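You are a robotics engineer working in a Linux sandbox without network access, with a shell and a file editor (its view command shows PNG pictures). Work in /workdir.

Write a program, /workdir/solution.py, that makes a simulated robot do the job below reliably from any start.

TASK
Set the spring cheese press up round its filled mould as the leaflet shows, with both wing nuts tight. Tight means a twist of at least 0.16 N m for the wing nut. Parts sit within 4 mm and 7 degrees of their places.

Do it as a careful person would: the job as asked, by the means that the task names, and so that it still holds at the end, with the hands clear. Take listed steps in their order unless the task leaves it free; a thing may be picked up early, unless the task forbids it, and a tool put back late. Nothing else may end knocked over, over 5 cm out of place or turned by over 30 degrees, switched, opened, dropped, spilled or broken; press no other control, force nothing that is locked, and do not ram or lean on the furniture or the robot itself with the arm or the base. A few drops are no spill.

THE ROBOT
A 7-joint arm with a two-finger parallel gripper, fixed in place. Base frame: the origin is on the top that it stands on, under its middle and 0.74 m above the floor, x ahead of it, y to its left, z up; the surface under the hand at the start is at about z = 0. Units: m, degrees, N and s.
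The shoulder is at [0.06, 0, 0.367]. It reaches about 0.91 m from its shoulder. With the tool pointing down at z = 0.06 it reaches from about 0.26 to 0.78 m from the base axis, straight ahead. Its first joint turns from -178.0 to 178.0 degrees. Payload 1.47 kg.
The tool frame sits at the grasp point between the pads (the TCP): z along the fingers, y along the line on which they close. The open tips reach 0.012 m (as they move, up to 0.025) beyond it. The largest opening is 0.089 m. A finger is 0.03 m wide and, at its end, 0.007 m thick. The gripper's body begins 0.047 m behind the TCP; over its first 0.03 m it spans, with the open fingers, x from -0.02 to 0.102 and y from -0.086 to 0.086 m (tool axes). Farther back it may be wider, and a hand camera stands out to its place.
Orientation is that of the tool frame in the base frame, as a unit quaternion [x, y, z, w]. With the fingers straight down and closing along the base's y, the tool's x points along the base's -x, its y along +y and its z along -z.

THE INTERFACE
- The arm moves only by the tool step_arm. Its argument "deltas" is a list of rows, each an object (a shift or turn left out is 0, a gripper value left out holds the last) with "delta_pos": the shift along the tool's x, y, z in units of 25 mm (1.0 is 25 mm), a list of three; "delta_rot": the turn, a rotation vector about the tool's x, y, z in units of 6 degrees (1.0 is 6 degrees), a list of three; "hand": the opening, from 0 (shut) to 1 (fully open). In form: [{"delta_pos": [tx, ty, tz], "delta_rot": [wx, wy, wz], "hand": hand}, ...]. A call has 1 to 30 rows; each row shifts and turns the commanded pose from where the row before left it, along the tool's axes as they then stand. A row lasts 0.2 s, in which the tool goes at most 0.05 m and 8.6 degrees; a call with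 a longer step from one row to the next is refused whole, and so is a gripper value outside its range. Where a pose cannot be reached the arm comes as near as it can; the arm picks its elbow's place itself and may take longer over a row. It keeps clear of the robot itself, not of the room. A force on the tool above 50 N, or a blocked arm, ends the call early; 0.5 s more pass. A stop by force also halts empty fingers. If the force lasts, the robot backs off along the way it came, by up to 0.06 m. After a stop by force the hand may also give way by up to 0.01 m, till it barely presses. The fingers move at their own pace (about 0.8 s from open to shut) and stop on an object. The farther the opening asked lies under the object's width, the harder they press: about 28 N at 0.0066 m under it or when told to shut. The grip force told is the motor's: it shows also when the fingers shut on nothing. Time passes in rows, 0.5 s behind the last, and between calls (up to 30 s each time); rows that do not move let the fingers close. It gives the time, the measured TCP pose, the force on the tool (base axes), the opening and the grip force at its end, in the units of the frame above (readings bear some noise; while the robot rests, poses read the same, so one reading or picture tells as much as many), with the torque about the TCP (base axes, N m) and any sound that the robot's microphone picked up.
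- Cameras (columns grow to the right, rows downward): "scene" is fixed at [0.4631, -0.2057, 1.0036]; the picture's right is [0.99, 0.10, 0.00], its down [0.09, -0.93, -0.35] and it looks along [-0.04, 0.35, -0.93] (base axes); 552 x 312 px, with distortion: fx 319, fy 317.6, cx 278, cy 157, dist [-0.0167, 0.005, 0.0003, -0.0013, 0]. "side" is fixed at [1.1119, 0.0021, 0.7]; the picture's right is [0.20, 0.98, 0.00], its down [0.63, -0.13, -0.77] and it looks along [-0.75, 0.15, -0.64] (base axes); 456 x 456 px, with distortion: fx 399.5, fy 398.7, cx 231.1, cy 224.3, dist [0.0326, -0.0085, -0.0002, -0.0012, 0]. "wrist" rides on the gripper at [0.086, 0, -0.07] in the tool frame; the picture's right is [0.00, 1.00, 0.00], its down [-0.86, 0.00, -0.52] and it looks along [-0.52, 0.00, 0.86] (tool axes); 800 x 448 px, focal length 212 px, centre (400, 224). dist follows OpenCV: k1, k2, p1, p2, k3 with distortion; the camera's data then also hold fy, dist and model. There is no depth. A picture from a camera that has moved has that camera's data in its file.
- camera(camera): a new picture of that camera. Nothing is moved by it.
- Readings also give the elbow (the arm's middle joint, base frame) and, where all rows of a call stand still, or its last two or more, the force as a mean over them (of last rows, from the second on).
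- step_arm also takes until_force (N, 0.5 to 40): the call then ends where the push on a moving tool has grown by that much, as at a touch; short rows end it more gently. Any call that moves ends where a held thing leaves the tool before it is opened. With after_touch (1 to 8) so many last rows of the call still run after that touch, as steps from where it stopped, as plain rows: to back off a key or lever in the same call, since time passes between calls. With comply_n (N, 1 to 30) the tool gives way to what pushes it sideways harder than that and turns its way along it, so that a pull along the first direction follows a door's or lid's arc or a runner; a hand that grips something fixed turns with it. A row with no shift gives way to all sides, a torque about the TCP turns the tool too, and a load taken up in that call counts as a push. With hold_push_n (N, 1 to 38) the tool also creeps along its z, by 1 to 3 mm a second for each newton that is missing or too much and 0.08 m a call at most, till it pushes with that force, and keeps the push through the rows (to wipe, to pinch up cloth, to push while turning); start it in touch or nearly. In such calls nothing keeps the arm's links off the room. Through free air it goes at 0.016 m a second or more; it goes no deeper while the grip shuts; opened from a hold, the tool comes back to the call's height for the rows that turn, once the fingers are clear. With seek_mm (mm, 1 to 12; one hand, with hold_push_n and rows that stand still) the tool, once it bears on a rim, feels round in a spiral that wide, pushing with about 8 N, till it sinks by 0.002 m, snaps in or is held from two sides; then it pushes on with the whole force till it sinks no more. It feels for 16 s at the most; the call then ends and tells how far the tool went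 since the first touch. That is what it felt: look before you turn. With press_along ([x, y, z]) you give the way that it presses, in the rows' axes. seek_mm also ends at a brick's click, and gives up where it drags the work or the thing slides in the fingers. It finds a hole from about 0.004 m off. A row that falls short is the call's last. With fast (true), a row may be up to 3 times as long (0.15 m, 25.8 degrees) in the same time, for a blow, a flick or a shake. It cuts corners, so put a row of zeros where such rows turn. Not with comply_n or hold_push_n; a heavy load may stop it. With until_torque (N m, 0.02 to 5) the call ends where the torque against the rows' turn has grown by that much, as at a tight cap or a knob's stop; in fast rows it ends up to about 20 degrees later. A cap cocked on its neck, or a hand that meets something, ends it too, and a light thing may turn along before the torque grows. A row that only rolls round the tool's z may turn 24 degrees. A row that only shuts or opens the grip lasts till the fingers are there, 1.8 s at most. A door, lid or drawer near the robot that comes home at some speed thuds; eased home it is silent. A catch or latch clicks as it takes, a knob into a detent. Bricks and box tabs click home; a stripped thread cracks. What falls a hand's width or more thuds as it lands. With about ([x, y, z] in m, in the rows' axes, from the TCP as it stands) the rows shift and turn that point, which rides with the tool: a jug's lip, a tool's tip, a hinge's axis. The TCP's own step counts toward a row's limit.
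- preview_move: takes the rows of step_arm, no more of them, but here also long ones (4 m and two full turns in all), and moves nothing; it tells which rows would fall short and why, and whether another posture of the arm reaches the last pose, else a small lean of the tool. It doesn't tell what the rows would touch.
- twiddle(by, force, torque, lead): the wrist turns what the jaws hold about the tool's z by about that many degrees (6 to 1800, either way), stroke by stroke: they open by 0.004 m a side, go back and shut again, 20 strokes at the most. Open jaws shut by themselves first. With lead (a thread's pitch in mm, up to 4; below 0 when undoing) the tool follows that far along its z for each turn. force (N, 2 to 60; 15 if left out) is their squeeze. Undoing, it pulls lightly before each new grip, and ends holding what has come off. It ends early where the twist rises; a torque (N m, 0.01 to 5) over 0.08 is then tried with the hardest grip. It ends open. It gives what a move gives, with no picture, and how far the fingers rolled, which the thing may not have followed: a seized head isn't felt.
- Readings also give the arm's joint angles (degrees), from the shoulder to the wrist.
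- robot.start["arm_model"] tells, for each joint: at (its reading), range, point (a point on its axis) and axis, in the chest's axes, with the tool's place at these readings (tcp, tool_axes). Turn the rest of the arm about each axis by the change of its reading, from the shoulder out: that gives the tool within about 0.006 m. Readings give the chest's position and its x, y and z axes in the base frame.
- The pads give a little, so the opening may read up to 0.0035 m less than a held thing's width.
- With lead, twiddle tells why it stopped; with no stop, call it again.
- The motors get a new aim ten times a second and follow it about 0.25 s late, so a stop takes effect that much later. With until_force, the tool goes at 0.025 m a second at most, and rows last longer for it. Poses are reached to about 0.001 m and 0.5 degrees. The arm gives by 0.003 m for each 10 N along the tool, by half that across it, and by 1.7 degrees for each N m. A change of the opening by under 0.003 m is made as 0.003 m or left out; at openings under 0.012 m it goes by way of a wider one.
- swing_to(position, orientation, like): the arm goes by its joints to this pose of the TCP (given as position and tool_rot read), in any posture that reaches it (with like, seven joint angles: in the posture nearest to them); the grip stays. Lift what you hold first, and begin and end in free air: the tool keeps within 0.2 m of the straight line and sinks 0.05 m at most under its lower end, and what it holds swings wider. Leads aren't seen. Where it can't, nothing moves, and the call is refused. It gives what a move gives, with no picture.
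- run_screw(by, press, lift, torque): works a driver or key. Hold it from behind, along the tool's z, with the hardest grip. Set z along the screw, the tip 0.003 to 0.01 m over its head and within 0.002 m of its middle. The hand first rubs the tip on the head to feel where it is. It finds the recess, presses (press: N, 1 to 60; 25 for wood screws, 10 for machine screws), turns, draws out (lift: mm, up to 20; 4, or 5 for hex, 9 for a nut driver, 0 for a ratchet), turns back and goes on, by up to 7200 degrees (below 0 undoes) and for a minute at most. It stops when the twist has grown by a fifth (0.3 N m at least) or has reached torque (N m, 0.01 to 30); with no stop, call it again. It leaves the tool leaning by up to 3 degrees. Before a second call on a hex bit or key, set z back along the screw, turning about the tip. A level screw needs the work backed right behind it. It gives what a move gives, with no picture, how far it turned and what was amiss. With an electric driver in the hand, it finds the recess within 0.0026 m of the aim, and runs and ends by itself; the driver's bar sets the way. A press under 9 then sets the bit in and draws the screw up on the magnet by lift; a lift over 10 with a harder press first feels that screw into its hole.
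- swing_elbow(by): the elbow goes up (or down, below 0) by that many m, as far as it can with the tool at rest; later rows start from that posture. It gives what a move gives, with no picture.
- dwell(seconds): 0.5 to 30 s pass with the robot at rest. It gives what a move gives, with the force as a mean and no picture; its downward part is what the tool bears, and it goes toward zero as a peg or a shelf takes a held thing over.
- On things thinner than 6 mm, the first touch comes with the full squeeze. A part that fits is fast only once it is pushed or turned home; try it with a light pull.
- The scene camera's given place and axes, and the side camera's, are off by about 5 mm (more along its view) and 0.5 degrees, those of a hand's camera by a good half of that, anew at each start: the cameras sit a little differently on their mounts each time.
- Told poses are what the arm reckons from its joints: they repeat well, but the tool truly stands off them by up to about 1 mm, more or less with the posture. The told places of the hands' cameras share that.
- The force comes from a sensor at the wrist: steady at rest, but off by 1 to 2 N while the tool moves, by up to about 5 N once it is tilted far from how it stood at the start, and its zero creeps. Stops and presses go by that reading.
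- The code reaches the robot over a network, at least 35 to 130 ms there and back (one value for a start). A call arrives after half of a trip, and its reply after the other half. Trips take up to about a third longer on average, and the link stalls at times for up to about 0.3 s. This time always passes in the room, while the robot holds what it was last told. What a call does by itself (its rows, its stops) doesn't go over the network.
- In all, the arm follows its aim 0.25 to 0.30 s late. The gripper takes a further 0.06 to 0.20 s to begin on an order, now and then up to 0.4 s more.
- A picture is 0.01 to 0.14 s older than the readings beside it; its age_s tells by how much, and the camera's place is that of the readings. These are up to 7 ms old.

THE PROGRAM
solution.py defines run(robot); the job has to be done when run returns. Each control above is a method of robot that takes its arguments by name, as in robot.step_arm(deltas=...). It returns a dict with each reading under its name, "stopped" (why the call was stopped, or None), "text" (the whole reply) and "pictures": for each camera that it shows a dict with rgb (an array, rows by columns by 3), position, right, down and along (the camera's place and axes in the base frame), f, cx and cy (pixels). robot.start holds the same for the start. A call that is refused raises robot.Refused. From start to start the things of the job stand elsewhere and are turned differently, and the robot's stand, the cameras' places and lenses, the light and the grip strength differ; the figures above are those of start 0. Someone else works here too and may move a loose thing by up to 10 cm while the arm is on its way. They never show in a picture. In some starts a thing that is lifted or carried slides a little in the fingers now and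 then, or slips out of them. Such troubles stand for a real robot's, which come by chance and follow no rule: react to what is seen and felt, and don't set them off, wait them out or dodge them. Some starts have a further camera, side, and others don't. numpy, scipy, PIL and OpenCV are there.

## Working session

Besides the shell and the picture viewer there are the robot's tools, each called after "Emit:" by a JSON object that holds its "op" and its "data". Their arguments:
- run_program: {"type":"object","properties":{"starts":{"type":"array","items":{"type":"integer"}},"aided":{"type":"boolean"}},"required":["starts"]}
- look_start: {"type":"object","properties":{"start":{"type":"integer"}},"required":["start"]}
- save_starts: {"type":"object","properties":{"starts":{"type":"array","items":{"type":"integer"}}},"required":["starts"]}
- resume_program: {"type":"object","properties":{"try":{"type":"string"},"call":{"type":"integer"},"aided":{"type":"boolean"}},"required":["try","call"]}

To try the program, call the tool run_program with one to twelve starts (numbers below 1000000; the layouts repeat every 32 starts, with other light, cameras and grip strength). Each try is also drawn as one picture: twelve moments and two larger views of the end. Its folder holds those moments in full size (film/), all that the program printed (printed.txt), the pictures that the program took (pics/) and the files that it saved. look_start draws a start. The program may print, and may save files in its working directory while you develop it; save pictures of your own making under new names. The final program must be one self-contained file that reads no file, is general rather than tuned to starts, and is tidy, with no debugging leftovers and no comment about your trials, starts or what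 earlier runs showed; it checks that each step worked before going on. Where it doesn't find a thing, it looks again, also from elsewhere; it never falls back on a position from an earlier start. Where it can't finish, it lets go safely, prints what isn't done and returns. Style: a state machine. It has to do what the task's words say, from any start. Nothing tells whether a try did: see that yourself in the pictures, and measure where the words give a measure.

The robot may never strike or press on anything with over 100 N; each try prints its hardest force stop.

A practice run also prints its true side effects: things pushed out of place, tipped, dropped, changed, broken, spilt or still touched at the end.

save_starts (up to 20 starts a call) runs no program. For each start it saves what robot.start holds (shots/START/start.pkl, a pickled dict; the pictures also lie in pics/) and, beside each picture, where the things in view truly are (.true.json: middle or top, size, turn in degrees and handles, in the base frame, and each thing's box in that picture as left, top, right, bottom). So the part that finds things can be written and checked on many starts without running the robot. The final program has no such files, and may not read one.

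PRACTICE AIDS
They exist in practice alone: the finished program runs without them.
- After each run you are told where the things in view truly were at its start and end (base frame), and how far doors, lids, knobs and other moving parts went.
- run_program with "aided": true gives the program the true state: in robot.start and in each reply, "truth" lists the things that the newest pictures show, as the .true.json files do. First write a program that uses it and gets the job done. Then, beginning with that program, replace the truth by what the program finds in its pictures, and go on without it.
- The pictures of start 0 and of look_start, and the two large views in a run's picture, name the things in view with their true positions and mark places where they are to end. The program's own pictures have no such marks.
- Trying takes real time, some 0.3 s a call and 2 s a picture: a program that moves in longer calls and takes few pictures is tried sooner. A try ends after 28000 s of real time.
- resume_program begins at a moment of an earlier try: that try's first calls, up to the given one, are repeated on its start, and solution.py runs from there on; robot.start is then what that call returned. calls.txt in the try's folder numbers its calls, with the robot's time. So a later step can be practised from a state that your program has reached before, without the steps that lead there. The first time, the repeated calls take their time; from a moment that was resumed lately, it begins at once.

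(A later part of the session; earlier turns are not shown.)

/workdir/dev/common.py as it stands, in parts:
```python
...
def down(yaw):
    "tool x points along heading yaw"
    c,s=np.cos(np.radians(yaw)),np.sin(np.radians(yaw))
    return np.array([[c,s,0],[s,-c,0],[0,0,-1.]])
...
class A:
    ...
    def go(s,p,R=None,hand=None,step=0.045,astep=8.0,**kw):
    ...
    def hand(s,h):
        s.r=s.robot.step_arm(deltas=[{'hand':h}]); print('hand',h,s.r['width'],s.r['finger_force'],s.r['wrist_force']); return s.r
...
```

View /workdir/dev/v.png

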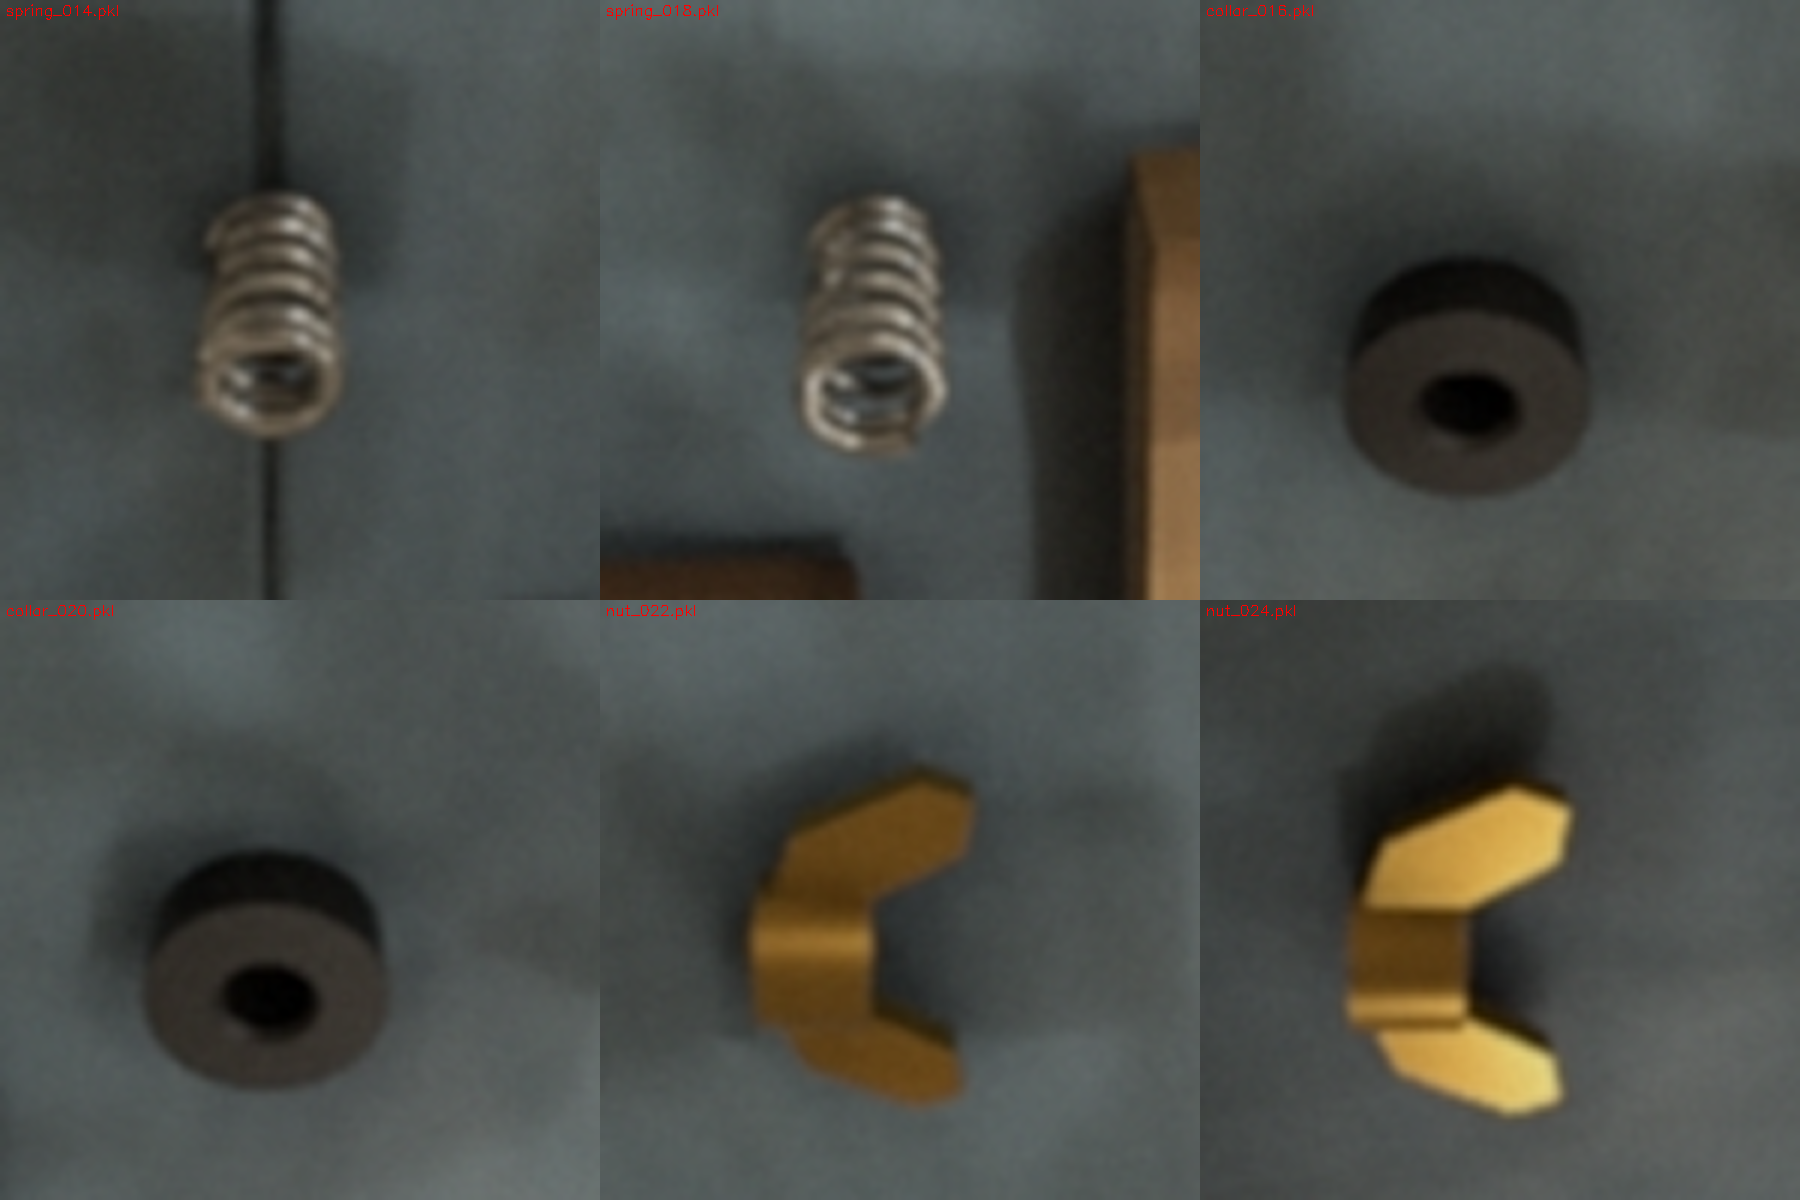

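View /workdir/dev/v3.png

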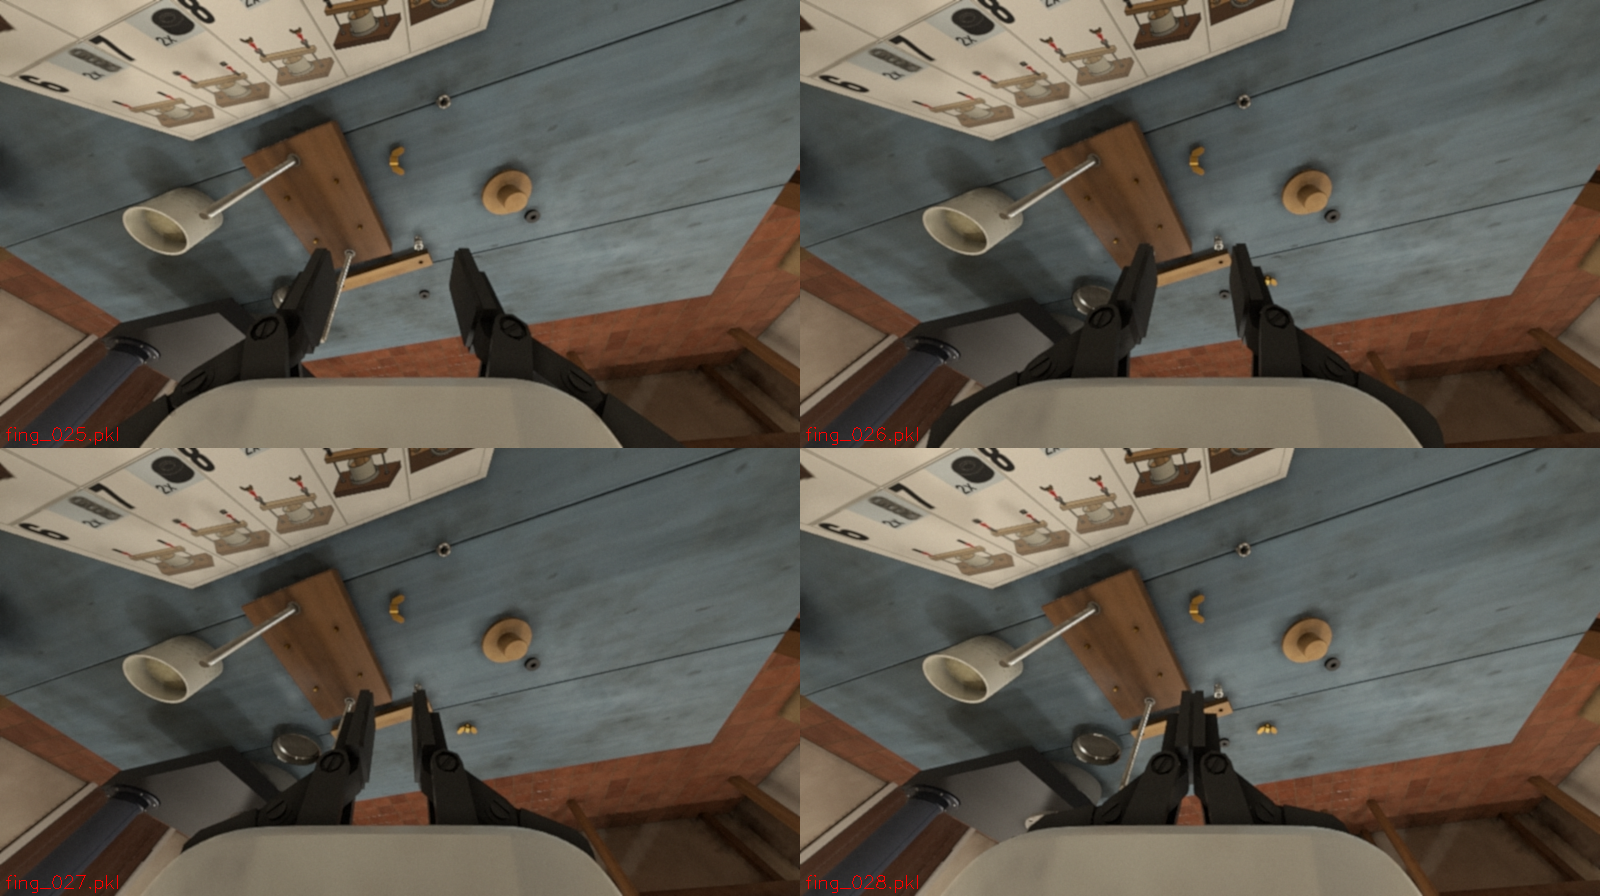

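```bash
cd /workdir; cat dev/common.py > solution.py; cat >> solution.py <<'E'
def tilt(head,t):
    return down(head)@Rot.from_euler('y',t,degrees=True).as_matrix()
def run(robot):
    a=A(robot)
    a.go([0.3,0.2,0.33],down(120))
    a.go([0.45,0.0,0.25],down(0))
    for i in range(3):
        r=robot.dwell(seconds=0.5); print('dwell',r['position'],r['tool_rot'],r['wrist_force'],r['torque'])
    for ax in range(3):
        for d in (0.2,0.2,0.2,0.2,0.2,-0.2,-0.2,-0.2,-0.2,-0.2,-1,1):
            v=[0,0,0]; v[ax]=d/25
            r=robot.step_arm(deltas=[{'delta_pos':v}]); print(ax,d,r['position'],r['tool_rot'],r['wrist_force'],r['torque'])
    r=robot.step_arm(deltas=[{'delta_rot':[0,0,4]}]*5); print(r['text'])
    r=robot.step_arm(deltas=[{'delta_rot':[0,0,-4]}]*5); print(r['text'])
    print(robot.preview_move(deltas=[{'delta_pos':[-12,0,9]}]))
    print(robot.preview_move(deltas=[{'delta_pos':[-4,0,2]}]))
    print(robot.preview_move(deltas=[{'delta_pos':[16,0,9]}]))
    R=tilt(20,31)
    r=robot.swing_to(position=[0.45,0.15,0.30],orientation=list(Rot.from_matrix(R).as_quat()),like=[20,0,0,120,0,30,0]); print(r['text'])
    r=robot.dwell(seconds=0.5); print(r['text'])
    R=tilt(-150,0)
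    r=robot.swing_to(position=[0.45,0.0,0.30],orientation=list(Rot.from_matrix(R).as_quat()),like=[0,0,0,120,0,50,150]); print(r['text'])
    R=tilt(150,0)
    r=robot.swing_to(position=[0.45,-0.05,0.30],orientation=list(Rot.from_matrix(R).as_quat()),like=[0,0,0,120,0,50,-150]); print(r['text'])
    a.r=r
    a.go([0.35,-0.05,0.1],down(90))
    for h in (0,0.25,0.5,0.75,1):
        a.hand(h)
        a.go([0.35,-0.05,0.035])
        r=robot.step_arm(deltas=[{'delta_pos':[0,0,1/25]}]*30,until_force=3); print(r['text']); a.r=r
        a.go([0.35,-0.05,0.05])
E
```

```text
(no output)
```

Emit:
{"op": "run_program", "data": {"starts": [0], "aided": true}}

```text
start 0: the program ran to its end; ended at 90 s after 71 calls; force stops 0; side effects: none; picture: runs/006_start0/film.png
truly, at the start (base frame, m): press base middle [0.367, 0.312, 0.096], turned -88.0 degrees; drip dish middle [0.193, 0.119, 0.01], turned 16.0 degrees; filled cheese mould middle [0.135, 0.369, 0.036], turned -176.0 degrees; cheese follower middle [0.628, 0.33, 0.022], turned 28.0 degrees; cross bar middle [0.399, 0.145, 0.009], turned 6.0 degrees; press spring middle [0.579, 0.409, 0.014], turned 105.0 degrees; thrust collar middle [0.469, 0.046, 0.005], turned -141.0 degrees; press spring middle [0.493, 0.198, 0.014], turned -140.0 degrees; thrust collar middle [0.698, 0.19, 0.005], turned -28.0 degrees; wing nut middle [0.567, 0.064, 0.008], turned -16.0 degrees; wing nut middle [0.499, 0.351, 0.008], turned 73.0 degrees; cheese press leaflet middle [0.431, 0.562, 0.133], turned 0.0 degrees
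truly, at the end (base frame, m): press base middle [0.367, 0.312, 0.096], turned -88.0 degrees; drip dish middle [0.193, 0.119, 0.01], turned 16.0 degrees; filled cheese mould middle [0.135, 0.369, 0.036], turned -176.0 degrees; cheese follower middle [0.628, 0.33, 0.022], turned 28.0 degrees; cross bar middle [0.399, 0.145, 0.009], turned 6.0 degrees; press spring middle [0.579, 0.409, 0.014], turned 105.0 degrees; thrust collar middle [0.469, 0.046, 0.005], turned -141.0 degrees; press spring middle [0.493, 0.198, 0.014], turned -140.0 degrees; thrust collar middle [0.698, 0.19, 0.005], turned -28.0 degrees; wing nut middle [0.567, 0.064, 0.008], turned -16.0 degrees; wing nut middle [0.499, 0.351, 0.008], turned 73.0 degrees
 []
time_s: 73.7
position: [0.3501, -0.0496, 0.0239]
tool_rot: [0.707, 0.708, -0.001, 0.0]
wrist_force: [-0.1, 0.1, -0.2]
torque: [-0.01, -0.05, 0.0]
width: 0.0448
finger_force: 0.0
joint angles: [-8.2, 22.7, 1.5, 160.4, 12.1, -3.1, -109.0]
elbow: [0.22, -0.022, 0.6168]
joints allow a turn about the tool's z of: [330.0, -130.0]
chest position: [0.0001, -0.0001, 0.3671]
chest axes: [[1.0, 0.0, 0.0], [0.0, 1.0, 0.0], [0.0, 0.0, 1.0]]
stopped in row 13: the force on the tool changed by as much as was asked; the commanded pose now lies on the row's line, as far along as the tool got
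go [ 0.35 -0.05  0.05] err [-0.5  0.2 -0.5] 0.11 F [-0.1, 0.0, -0.5] w 0.0448 0.2 None [-4.8, 15.3, -2.0, 162.4, 11.4, 2.4, -108.2] []
hand 0.75 0.0669 0.1 [0.0, 0.2, -0.4]
go [ 0.35  -0.05   0.035] err [ 0.3 -0.2  0.5] 0.11 F [0.2, 0.0, -0.3] w 0.0669 0.2 None [-6.9, 19.4, 0.2, 161.3, 11.8, -0.6, -108.6] []
time_s: 80.7
position: [0.35, -0.0505, 0.0196]
tool_rot: [0.707, 0.708, -0.001, 0.0]
wrist_force: [0.0, -0.3, -0.2]
torque: [0.04, 0.01, 0.0]
width: 0.0669
finger_force: 0.0
joint angles: [-8.9, 23.9, 1.8, 160.1, 11.4, -4.0, -108.6]
elbow: [0.225, -0.0238, 0.614]
joints allow a turn about the tool's z of: [340.0, -130.0]
chest position: [0.0001, -0.0001, 0.3671]
chest axes: [[1.0, 0.0, 0.0], [0.0, 1.0, 0.0], [0.0, 0.0, 1.0]]
stopped in row 18: the force on the tool changed by as much as was asked; the commanded pose now lies on the row's line, as far along as the tool got
go [ 0.35 -0.05  0.05] err [-0.3  0.4  0.1] 0.11 F [-0.2, -0.1, -0.3] w 0.0669 0.0 None [-5.0, 15.2, -1.9, 162.4, 10.7, 2.5, -107.6] []
hand 1 0.0889 0.0 [-0.1, 0.0, -0.6]
go [ 0.35  -0.05   0.035] err [ 0.5 -0.4 -0.3] 0.0 F [0.0, 0.1, 0.0] w 0.0889 0.0 None [-7.2, 19.6, 0.2, 161.2, 11.0, -0.7, -108.1] []
time_s: 89.2
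position: [0.3503, -0.0506, 0.0125]
tool_rot: [0.707, 0.708, -0.001, 0.0]
wrist_force: [-0.1, 0.2, -0.4]
torque: [-0.05, -0.01, 0.01]
width: 0.0889
finger_force: 0.0
joint angles: [-9.4, 25.9, 2.1, 159.5, 10.4, -5.4, -108.0]
elbow: [0.2331, -0.0269, 0.608]
joints allow a turn about the tool's z of: [340.0, -130.0]
chest position: [0.0001, -0.0001, 0.3671]
chest axes: [[1.0, 0.0, 0.0], [0.0, 1.0, 0.0], [0.0, 0.0, 1.0]]
stopped in row 25: the force on the tool changed by as much as was asked; the commanded pose now lies on the row's line, as far along as the tool got
go [ 0.35 -0.05  0.05] err [-0.4  0.3 -0.3] 0.11 F [0.1, 0.1, -0.7] w 0.0889 0.1 None [-5.4, 15.3, -1.7, 162.4, 9.8, 2.4, -107.0] []
```

```bash
cd /workdir; cat runs/006_start0/printed.txt | grep -v chest | cut -c1-600
```

```text
go [0.3  0.2  0.33] err [ 0.1 -0.7 -0.6] 0.47 F [0.0, 0.0, -0.1] w 0.0889 0.0 None [42.5, -31.9, -2.5, 145.7, -1.3, 65.7, -79.0] []
go [0.45 0.   0.25] err [-0.5 -0.3  0.9] 0.57 F [-0.2, 0.4, 0.0] w 0.0889 0.0 None [7.5, -9.0, -7.2, 139.9, -2.0, 49.5, 1.7] []
dwell [0.4493, -0.0, 0.251] [1.0, 0.002, -0.003, 0.004] [0.0, 0.3, -0.2] [-0.04, 0.01, 0.01]
dwell [0.4493, -0.0, 0.251] [1.0, 0.002, -0.003, 0.004] [-0.1, 0.1, 0.0] [-0.01, 0.0, 0.0]
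dwell [0.4493, -0.0, 0.251] [1.0, 0.002, -0.003, 0.004] [0.0, 0.2, -0.2] [-0.04, 0.01, 0.0]
0 0.2 [0.4493, -0.0, 0.251] [1.0, 0.002, -0.003, 0.004] [-0.1, 0.3, -0.1] [-0.05, 0.01, 0.0]
0 0.2 [0.4503, 0.0003, 0.2511] [1.0, 0.002, -0.003, 0.004] [0.0, 0.2, -0.3] [-0.04, 0.02, 0.0]
0 0.2 [0.4503, 0.0003, 0.2511] [1.0, 0.002, -0.003, 0.004] [-0.2, 0.2, -0.1] [-0.04, -0.01, 0.0]
0 0.2 [0.4503, 0.0003, 0.2511] [1.0, 0.002, -0.003, 0.004] [0.0, 0.2, -0.2] [-0.05, 0.02, -0.01]
0 0.2 [0.4503, 0.0003, 0.2511] [1.0, 0.002, -0.003, 0.004] [-0.2, 0.2, -0.2] [-0.04, -0.01, 0.0]
0 -0.2 [0.4503, 0.0003, 0.2511] [1.0, 0.002, -0.003, 0.004] [-0.1, 0.2, -0.1] [-0.04, 0.0, 0.0]
0 -0.2 [0.4503, 0.0003, 0.2511] [1.0, 0.002, -0.003, 0.004] [-0.1, 0.2, -0.1] [-0.04, 0.0, 0.0]
0 -0.2 [0.4503, 0.0003, 0.2511] [1.0, 0.002, -0.003, 0.004] [0.0, 0.1, -0.3] [-0.03, 0.01, 0.0]
0 -0.2 [0.4503, 0.0003, 0.2511] [1.0, 0.002, -0.003, 0.004] [0.0, 0.2, 0.0] [-0.05, 0.02, 0.0]
0 -0.2 [0.4494, 0.0002, 0.251] [1.0, 0.002, -0.003, 0.004] [0.0, 0.2, 0.0] [-0.04, 0.01, 0.01]
0 -1 [0.4483, 0.0002, 0.251] [1.0, 0.002, -0.003, 0.004] [0.1, 0.2, -0.5] [-0.05, 0.02, 0.01]
0 1 [0.4492, 0.0002, 0.251] [1.0, 0.002, -0.003, 0.004] [0.0, 0.2, -0.1] [-0.05, 0.02, 0.0]
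1 0.2 [0.4492, 0.0002, 0.2511] [1.0, 0.002, -0.003, 0.004] [0.0, 0.0, -0.3] [0.0, 0.01, 0.01]
1 0.2 [0.4492, 0.0002, 0.251] [1.0, 0.002, -0.003, 0.004] [0.2, 0.2, -0.5] [-0.04, 0.04, 0.01]
1 0.2 [0.4492, 0.0002, 0.251] [1.0, 0.002, -0.003, 0.004] [-0.1, 0.2, -0.5] [-0.04, 0.0, 0.01]
1 0.2 [0.4494, -0.001, 0.2509] [1.0, 0.002, -0.003, 0.004] [-0.1, 0.0, -0.3] [-0.02, 0.0, 0.0]
1 0.2 [0.4494, -0.0009, 0.2509] [1.0, 0.002, -0.003, 0.004] [0.0, -0.1, -0.4] [0.0, 0.0, 0.0]
1 -0.2 [0.4494, -0.0009, 0.2509] [1.0, 0.002, -0.003, 0.004] [0.0, 0.0, 0.1] [-0.01, 0.01, 0.0]
1 -0.2 [0.4494, -0.0009, 0.2509] [1.0, 0.002, -0.003, 0.004] [-0.1, -0.1, -0.1] [0.0, 0.0, 0.01]
1 -0.2 [0.4494, -0.0009, 0.2509] [1.0, 0.002, -0.003, 0.004] [0.0, 0.0, -0.1] [-0.01, 0.0, 0.01]
1 -0.2 [0.4494, 0.0004, 0.2506] [1.0, 0.002, -0.003, 0.004] [0.0, 0.1, -0.1] [-0.04, 0.0, 0.0]
1 -0.2 [0.4494, 0.0003, 0.2506] [1.0, 0.002, -0.003, 0.004] [-0.3, 0.2, 0.0] [-0.04, -0.04, 0.0]
1 -1 [0.4502, 0.0014, 0.2507] [1.0, 0.002, -0.003, 0.004] [-0.3, 0.2, 0.2] [-0.05, -0.04, 0.0]
1 1 [0.4495, 0.0003, 0.2506] [1.0, 0.002, -0.003, 0.004] [0.0, 0.0, 0.0] [-0.01, 0.0, 0.0]
2 0.2 [0.4495, 0.0004, 0.2507] [1.0, 0.002, -0.003, 0.004] [-0.1, 0.1, -0.1] [-0.04, -0.01, 0.0]
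2 0.2 [0.4495, 0.0004, 0.2506] [1.0, 0.002, -0.003, 0.004] [-0.1, 0.1, 0.0] [-0.05, -0.01, 0.0]
2 0.2 [0.4495, 0.0004, 0.2506] [1.0, 0.002, -0.003, 0.004] [-0.1, 0.0, 0.0] [-0.02, -0.01, 0.0]
2 0.2 [0.4495, 0.0004, 0.2506] [1.0, 0.002, -0.003, 0.004] [-0.1, 0.0, -0.1] [-0.01, -0.02, -0.01]
2 0.2 [0.4495, 0.0004, 0.2506] [1.0, 0.002, -0.003, 0.004] [-0.1, 0.1, -0.1] [-0.03, -0.01, -0.01]
2 -0.2 [0.4495, 0.0004, 0.2506] [1.0, 0.002, -0.003, 0.004] [-0.1, 0.1, -0.1] [-0.03, -0.01, 0.0]
2 -0.2 [0.4495, 0.0004, 0.2506] [1.0, 0.002, -0.003, 0.004] [0.0, 0.1, 0.1] [-0.03, -0.01, -0.01]
2 -0.2 [0.4495, 0.0004, 0.2506] [1.0, 0.002, -0.003, 0.004] [-0.2, -0.1, -0.2] [-0.01, -0.04, -0.01]
2 -0.2 [0.4495, 0.0004, 0.2506] [1.0, 0.002, -0.003, 0.004] [-0.1, 0.1, -0.2] [-0.05, -0.01, 0.0]
2 -0.2 [0.4495, 0.0004, 0.2506] [1.0, 0.002, -0.003, 0.004] [-0.2, 0.1, -0.2] [-0.04, -0.03, 0.0]
2 -1 [0.4493, 0.0001, 0.2517] [1.0, 0.002, -0.003, 0.004] [0.0, -0.1, -0.4] [-0.01, 0.0, 0.01]
2 1 [0.4493, 0.0001, 0.2516] [1.0, 0.002, -0.003, 0.004] [-0.1, -0.1, -0.4] [-0.01, -0.01, 0.01]
time_s: 39.7
position: [0.4496, -0.0001, 0.251]
tool_rot: [-0.501, 0.866, 0.0, -0.003]
wrist_force: [0.2, 0.5, -0.4]
torque: [-0.09, 0.04, 0.0]
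width: 0.0889
finger_force: 0.0
joint angles: [-2.8, -9.1, 2.8, 140.1, 0.4, 49.3, 119.7]
elbow: [0.0661, 0.0019, 0.665]
joints allow a turn about the tool's z of: [50.0, -300.0]
time_s: 41.3
position: [0.4497, 0.0004, 0.2509]
tool_rot: [1.0, 0.003, -0.002, 0.005]
wrist_force: [0.0, 0.3, -0.9]
torque: [-0.07, 0.02, 0.0]
width: 0.0889
finger_force: 0.0
joint angles: [6.2, -9.1, -5.8, 140.2, -2.0, 49.2, 1.5]
elbow: [0.0659, -0.005, 0.665]
joints allow a turn about the tool's z of: [170.0, -180.0]
{'stopped': None, 'text': "would fall short: row 1 (row 1: the arm would meet the robot's body; short by 0.062 m and 0.0 degrees; no clear posture reaches the last pose from here)", 'would fall short': "row 1 (row 1: the arm would meet the robot's body; short by 0.062 m and 0.0 degrees; no clear posture reaches the last pose from here)", 'truth': [{'name': 'press base', 'centre': [0.367, 0.312, 0.096], 'size': [0.23, 0.144, 0.193], 'yaw': -88.0, 'tilt': 0, 'foot_top_z': [0.0, 0.193]}, {'name': 'drip dish', 'centre': [0.193, 0.119, 0.01], 'size': [0.108, 0.108, 0.02], 'yaw': 16.0, 'tilt': 0, 'f
{'stopped': None, 'text': 'every row is in reach', 'every row is in reach': '', 'truth': [{'name': 'press base', 'centre': [0.367, 0.312, 0.096], 'size': [0.23, 0.144, 0.193], 'yaw': -88.0, 'tilt': 0, 'foot_top_z': [0.0, 0.193]}, {'name': 'drip dish', 'centre': [0.193, 0.119, 0.01], 'size': [0.108, 0.108, 0.02], 'yaw': 16.0, 'tilt': 0, 'foot_top_z': [0.0, 0.02]}, {'name': 'filled cheese mould', 'centre': [0.135, 0.369, 0.036], 'size': [0.084, 0.084, 0.072], 'yaw': -176.0, 'tilt': 0, 'foot_top_z': [0.0, 0.072]}, {'name': 'cheese follower', 'centre': [0.628, 0.33, 0.022], 'size': [0.076, 0.076, 
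{'stopped': None, 'text': 'would fall short: row 1 (row 1: the arm is stretched; short by 0.078 m and 0.0 degrees; no clear posture reaches the last pose from here)', 'would fall short': 'row 1 (row 1: the arm is stretched; short by 0.078 m and 0.0 degrees; no clear posture reaches the last pose from here)', 'truth': [{'name': 'press base', 'centre': [0.367, 0.312, 0.096], 'size': [0.23, 0.144, 0.193], 'yaw': -88.0, 'tilt': 0, 'foot_top_z': [0.0, 0.193]}, {'name': 'drip dish', 'centre': [0.193, 0.119, 0.01], 'size': [0.108, 0.108, 0.02], 'yaw': 16.0, 'tilt': 0, 'foot_top_z': [0.0, 0.02]}, {'na
time_s: 43.0
position: [0.4499, 0.1498, 0.3]
tool_rot: [0.95, 0.167, 0.262, -0.045]
wrist_force: [0.4, 0.1, -0.7]
torque: [0.0, 0.0, 0.02]
width: 0.0889
finger_force: 0.0
joint angles: [45.3, -26.7, -28.3, 156.8, -34.5, 18.8, 26.3]
elbow: [0.014, -0.0821, 0.6502]
time_s: 44.1
position: [0.4499, 0.1498, 0.3]
tool_rot: [0.949, 0.167, 0.262, -0.046]
wrist_force: [0.4, 0.1, -0.8]
mean force: [0.35, 0.1, -0.96]
torque: [0.01, -0.01, 0.02]
width: 0.0889
finger_force: 0.1
joint angles: [45.3, -26.8, -28.4, 156.9, -34.3, 18.7, 26.1]
elbow: [0.0139, -0.0819, 0.6489]
time_s: 47.3
position: [0.4495, -0.0003, 0.2995]
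tool_rot: [-0.259, 0.966, -0.001, 0.0]
wrist_force: [0.0, -0.2, -0.1]
torque: [0.02, 0.01, 0.0]
width: 0.0889
finger_force: 0.1
joint angles: [-5.3, -13.6, 5.0, 135.9, 1.3, 57.6, 148.8]
elbow: [0.043, 0.0061, 0.6642]
time_s: 54.0
position: [0.4497, -0.0499, 0.3006]
tool_rot: [0.259, 0.966, 0.0, 0.002]
wrist_force: [0.3, 0.2, -0.5]
torque: [-0.04, 0.04, 0.01]
width: 0.0889
finger_force: 0.0
joint angles: [7.7, -13.5, -14.2, 135.3, -3.9, 57.6, -154.1]
elbow: [0.043, -0.015, 0.6641]
go [ 0.35 -0.05  0.1 ] err [-1.2 -0.2  0.1] 0.11 F [0.5, 0.1, -0.5] w 0.0889 0.1 None [1.5, 0.9, -11.2, 164.6, 0.2, 14.6, -99.9] []
hand 0 0.0 18.7 [0.3, 0.2, -0.3]
go [ 0.35  -0.05   0.035] err [-0.1  0.5 -0.3] 0.26 F [-0.2, 0.2, -0.5] w 0.0 19.4 None [-6.2, 19.6, 0.1, 161.1, 13.6, -0.5, -109.7] []
time_s: 61.9
position: [0.3498, -0.0492, 0.0246]
tool_rot: [0.707, 0.707, -0.002, -0.001]
wrist_force: [0.3, 0.1, 0.0]
torque: [-0.04, 0.02, 0.01]
width: 0.0
finger_force: 18.8
joint angles: [-7.7, 22.5, 1.5, 160.4, 13.4, -2.8, -109.7]
elbow: [0.219, -0.02, 0.6179]
joints allow a turn about the tool's z of: [330.0, -130.0]
stopped in row 12: the force on the tool changed by as much as was asked; the commanded pose now lies on the row's line, as far along as the tool got
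go [ 0.35 -0.05  0.05] err [ 0.5  0.7 -0.2] 0.14 F [0.5, -0.1, -0.1] w 0.0 19.0 None [-4.0, 15.4, -2.4, 162.2, 12.5, 2.6, -108.8] []
hand 0.25 0.022 0.0 [-0.1, 0.2, -0.3]
go [ 0.35  -0.05   0.035] err [ 0.3 -0.2 -0.3] 0.11 F [0.0, 0.0, -0.5] w 0.022 0.0 None [-6.6, 19.7, 0.2, 161.1, 12.9, -0.6, -109.4] []
time_s: 67.7
position: [0.35, -0.0504, 0.0256]
tool_rot: [0.707, 0.708, -0.002, -0.001]
wrist_force: [0.3, 0.0, 0.1]
torque: [0.02, 0.03, -0.01]
width: 0.022
finger_force: 0.1
joint angles: [-8.0, 22.3, 1.4, 160.5, 12.7, -2.7, -109.5]
elbow: [0.2181, -0.0211, 0.618]
joints allow a turn about the tool's z of: [330.0, -130.0]
stopped in row 12: the force on the tool changed by as much as was asked; the commanded pose now lies on the row's line, as far along as the tool got
go [ 0.35 -0.05  0.05] err [0.1 0.3 0.2] 0.11 F [-0.2, -0.5, -0.3] w 0.022 0.0 None [-4.3, 15.2, -2.3, 162.3, 12.0, 2.6, -108.5] []
hand 0.5 0.0448 0.0 [0.0, 0.0, -0.5]
go [ 0.35  -0.05   0.035] err [ 0.2  0.  -0.3] 0.11 F [-0.2, 0.5, -0.2] w 0.0448 0.0 None [-6.8, 19.7, 0.2, 161.2, 12.4, -0.7, -109.0] []
time_s: 73.7
position: [0.3501, -0.0496, 0.0239]
tool_rot: [0.707, 0.708, -0.001, 0.0]
wrist_force: [-0.1, 0.1, -0.2]
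torque: [-0.01, -0.05, 0.0]
width: 0.0448
finger_force: 0.0
joint angles: [-8.2, 22.7, 1.5, 160.4, 12.1, -3.1, -109.0]
elbow: [0.22, -0.022, 0.6168]
joints allow a turn about the tool's z of: [330.0, -130.0]
stopped in row 13: the force on the tool changed by as much as was asked; the commanded pose now lies on the row's line, as far along as the tool got
go [ 0.35 -0.05  0.05] err [-0.5  0.2 -0.5] 0.11 F [-0.1, 0.0, -0.5] w 0.0448 0.2 None [-4.8, 15.3, -2.0, 162.4, 11.4, 2.4, -108.2] []
hand 0.75 0.0669 0.1 [0.0, 0.2, -0.4]
go [ 0.35  -0.05   0.035] err [ 0.3 -0.2  0.5] 0.11 F [0.2, 0.0, -0.3] w 0.0669 0.2 None [-6.9, 19.4, 0.2, 161.3, 11.8, -0.6, -108.6] []
time_s: 80.7
position: [0.35, -0.0505, 0.0196]
tool_rot: [0.707, 0.708, -0.001, 0.0]
wrist_force: [0.0, -0.3, -0.2]
torque: [0.04, 0.01, 0.0]
width: 0.0669
finger_force: 0.0
joint angles: [-8.9, 23.9, 1.8, 160.1, 11.4, -4.0, -108.6]
elbow: [0.225, -0.0238, 0.614]
joints allow a turn about the tool's z of: [340.0, -130.0]
stopped in row 18: the force on the tool changed by as much as was asked; the commanded pose now lies on the row's line, as far along as the tool got
go [ 0.35 -0.05  0.05] err [-0.3  0.4  0.1] 0.11 F [-0.2, -0.1, -0.3] w 0.0669 0.0 None [-5.0, 15.2, -1.9, 162.4, 10.7, 2.5, -107.6] []
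hand 1 0.0889 0.0 [-0.1, 0.0, -0.6]
go [ 0.35  -0.05   0.035] err [ 0.5 -0.4 -0.3] 0.0 F [0.0, 0.1, 0.0] w 0.0889 0.0 None [-7.2, 19.6, 0.2, 161.2, 11.0, -0.7, -108.1] []
time_s: 89.2
position: [0.3503, -0.0506, 0.0125]
tool_rot: [0.707, 0.708, -0.001, 0.0]
wrist_force: [-0.1, 0.2, -0.4]
torque: [-0.05, -0.01, 0.01]
width: 0.0889
finger_force: 0.0
joint angles: [-9.4, 25.9, 2.1, 159.5, 10.4, -5.4, -108.0]
elbow: [0.2331, -0.0269, 0.608]
joints allow a turn about the tool's z of: [340.0, -130.0]
stopped in row 25: the force on the tool changed by as much as was asked; the commanded pose now lies on the row's line, as far along as the tool got
go [ 0.35 -0.05  0.05] err [-0.4  0.3 -0.3] 0.11 F [0.1, 0.1, -0.7] w 0.0889 0.1 None [-5.4, 15.3, -1.7, 162.4, 9.8, 2.4, -107.0] []
```

```bash
cd /workdir; cat > dev/core.py <<'E'
import numpy as np, cv2, pickle, time
from scipy.spatial.transform import Rotation as Rot
from scipy import ndimage, optimize
np.set_printoptions(precision=4,suppress=True,linewidth=200)
MM=1e-3
UP=np.array([0,0,1.])
def rot(v): return cv2.Rodrigues(np.asarray(v,float))[0]
def rotvec(R): return Rot.from_matrix(R).as_rotvec()
def spin(deg): return rot(UP*np.radians(deg))
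def heading(v): return np.degrees(np.arctan2(v[1],v[0]))
def wrap(d,period=360): return (d+period/2)%period-period/2
def level(deg): return np.array([np.cos(np.radians(deg)),np.sin(np.radians(deg)),0])
def down(yaw,tilt=0):
    return spin(yaw)@np.diag([1.,-1,-1])@rot([0,np.radians(tilt),0])
class Kin:
    def __init__(s,start):
        m=start['arm_model']; chest=np.array(start['chest position'])
        s.at=np.radians(m['at']); s.lim=np.radians(m['range'])
        s.pt=np.array(m['point'])+chest; s.ax=np.array(m['axis']); s.ax/=np.linalg.norm(s.ax,axis=1)[:,None]
        s.tcp=np.array(m['tcp'])+chest; s.R=Rot.from_matrix(np.array(m['tool_axes']).T).as_matrix()
        s.shoulder=s.pt[1]
    def fk(s,q):
        R=np.eye(3); t=np.zeros(3); P=[];A=[]
        for pt,ax,d in zip(s.pt,s.ax,q-s.at):
            P.append(R@pt+t); A.append(R@ax)
            Q=rot(ax*d); t=t+R@(pt-Q@pt); R=R@Q
        return R@s.tcp+t,R@s.R,np.array(P),np.array(A)
    def azimuth(s,p): return heading(np.asarray(p)[:2]-s.shoulder[:2])
    def ik(s,p,R,seed=None):
        if seed is None:
            az=s.azimuth(p); seed=np.radians([az,20,0,120,0,40,wrap(az-heading(np.cross(UP,R[:,1])))])
        q=np.array(seed,float); W=np.array([1,1,.15,1,.4,1,1])
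        for i in range(60):
            p1,R1,P,A=s.fk(q)
            e=np.r_[p-p1,0.2*rotvec(R@R1.T)]
            if np.linalg.norm(e)<1e-4: return q
            J=np.vstack([np.cross(A,p1-P).T,0.2*A.T])*W
            d=W*(J.T@np.linalg.solve(J@J.T+1e-5*np.eye(6),e))
            q=np.clip(q+d*min(1,0.4/np.abs(d).max()),s.lim[:,0]+0.03,s.lim[:,1]-0.03)
        return None
CAM_P=np.array([0.086,0,-0.07]); _a=np.radians(31)
CAM_R=np.array([[0,1,0],[-np.cos(_a),0,-np.sin(_a)],[-np.sin(_a),0,np.cos(_a)]]).T
class Arm:
    def __init__(s,robot):
        s.robot=robot; s.kin=Kin(robot.start); s.read(robot.start); s.cp,s.cR=s.p.copy(),s.R.copy(); s.n=0
    def read(s,r):
        s.r=r; s.p=np.array(r['position'],float); s.R=Rot.from_quat(r['tool_rot']).as_matrix()
        s.q=np.radians(r['joint angles']); s.F=np.array(r['wrist_force']); s.T=np.array(r['torque']); s.width=r['width']; s.stopped=r['stopped']
    def rows(s,poses,hand=None):
        rows=[]; p,R=s.cp,s.cR
        for p1,R1 in poses:
            row={'delta_pos':(R.T@(p1-p)/0.025).tolist(),'delta_rot':(np.degrees(rotvec(R.T@R1))/6).tolist()}
            if hand is not None: row['hand']=hand
            rows.append(row); p,R=p1,R1
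        return rows
    def follow(s,poses,hand=None,**kw):
        for i in range(0,len(poses),30):
            part=poses[i:i+30]
            s.read(s.robot.step_arm(deltas=s.rows(part,hand),**kw))
            s.cp,s.cR=part[-1]
            if s.stopped or 'hold_push_n' in kw or 'comply_n' in kw:
                s.cp,s.cR=s.p.copy(),s.R.copy(); break
        s.log('move')
    def log(s,w):
        print(f"{s.r['time_s']:.1f} {w} p",s.p,'err',np.round((s.p-s.cp)*1e3,1),np.round(np.degrees(rotvec(s.R@s.cR.T)),1),'F',s.F,'T',s.T,'w',s.width,s.r['finger_force'],np.round(np.degrees(s.q)),s.stopped or '',s.r.get('sound',''))
    def line(s,p,R=None,hand=None,step=0.04,astep=7.5,**kw):
        p=np.array(p,float); R=s.cR if R is None else R
        rv=rotvec(s.cR.T@R); n=max(1,int(np.ceil(max(np.linalg.norm(p-s.cp)/step,np.degrees(np.linalg.norm(rv))/astep))))
        s.follow([(s.cp+(p-s.cp)*t,s.cR@rot(rv*t)) for t in np.arange(1,n+1)/n],hand,**kw)
    def travel(s,p,R,hand=None):
        p=np.array(p,float); q1=s.kin.ik(p,R); q0=s.kin.ik(s.cp,s.cR,s.q)
        assert q1 is not None,('unreachable',p)
        ts=np.linspace(0,1,21); path=[s.kin.fk(q0+(q1-q0)*t)[:2] for t in ts]
        d=max(max(np.linalg.norm(a[0]-b[0])/0.045,np.degrees(np.linalg.norm(rotvec(a[1].T@b[1])))/8) for a,b in zip(path,path[1:]))
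        n=max(1,int(np.ceil(d*20)))
        poses=[s.kin.fk(q0+(q1-q0)*t)[:2] for t in np.arange(1,n)/n]+[(p,R)]
        s.follow(poses,hand)
    def grip(s,h):
        s.read(s.robot.step_arm(deltas=[{'hand':h}])); s.log('grip')
    def pic(s,name='pic',cam='wrist'):
        r=s.robot.camera(camera=cam); s.n+=1
        pickle.dump((r,s.r),open(f'{name}_{s.n:03d}.pkl','wb'))
        return r['pictures'][cam]
def things(r,name): return [t for t in r['truth'] if name in t['name']]
E
cat dev/core.py > solution.py; cat >> solution.py <<'E'
def run(robot):
    a=Arm(robot); k=a.kin
    pickle.dump(({'pictures':{'wrist':robot.start['pictures']['wrist']},'truth':robot.start['truth']},{x:y for x,y in robot.start.items() if x!='pictures'}),open('sv_000.pkl','wb'))
    b=np.array(things(robot.start,'press base')[0]['centre']); az=k.azimuth(b)
    if a.p[2]<0.31: a.line([a.p[0],a.p[1],0.31])
    sg=1 if k.azimuth(a.p)<az else -1
    for d,r,roll,tilt in ((-35,0.36,-sg*60,0),(-30,0.43,0,31),(0,0.46,0,31),(30,0.43,0,31),(35,0.36,sg*60,0)):
        p=k.shoulder*[1,1,0]+r*level(az+sg*d)+0.31*UP
        a.travel(p,down(az+sg*d+roll,tilt)); a.pic('sv')
E
```

```text
(no output)
```

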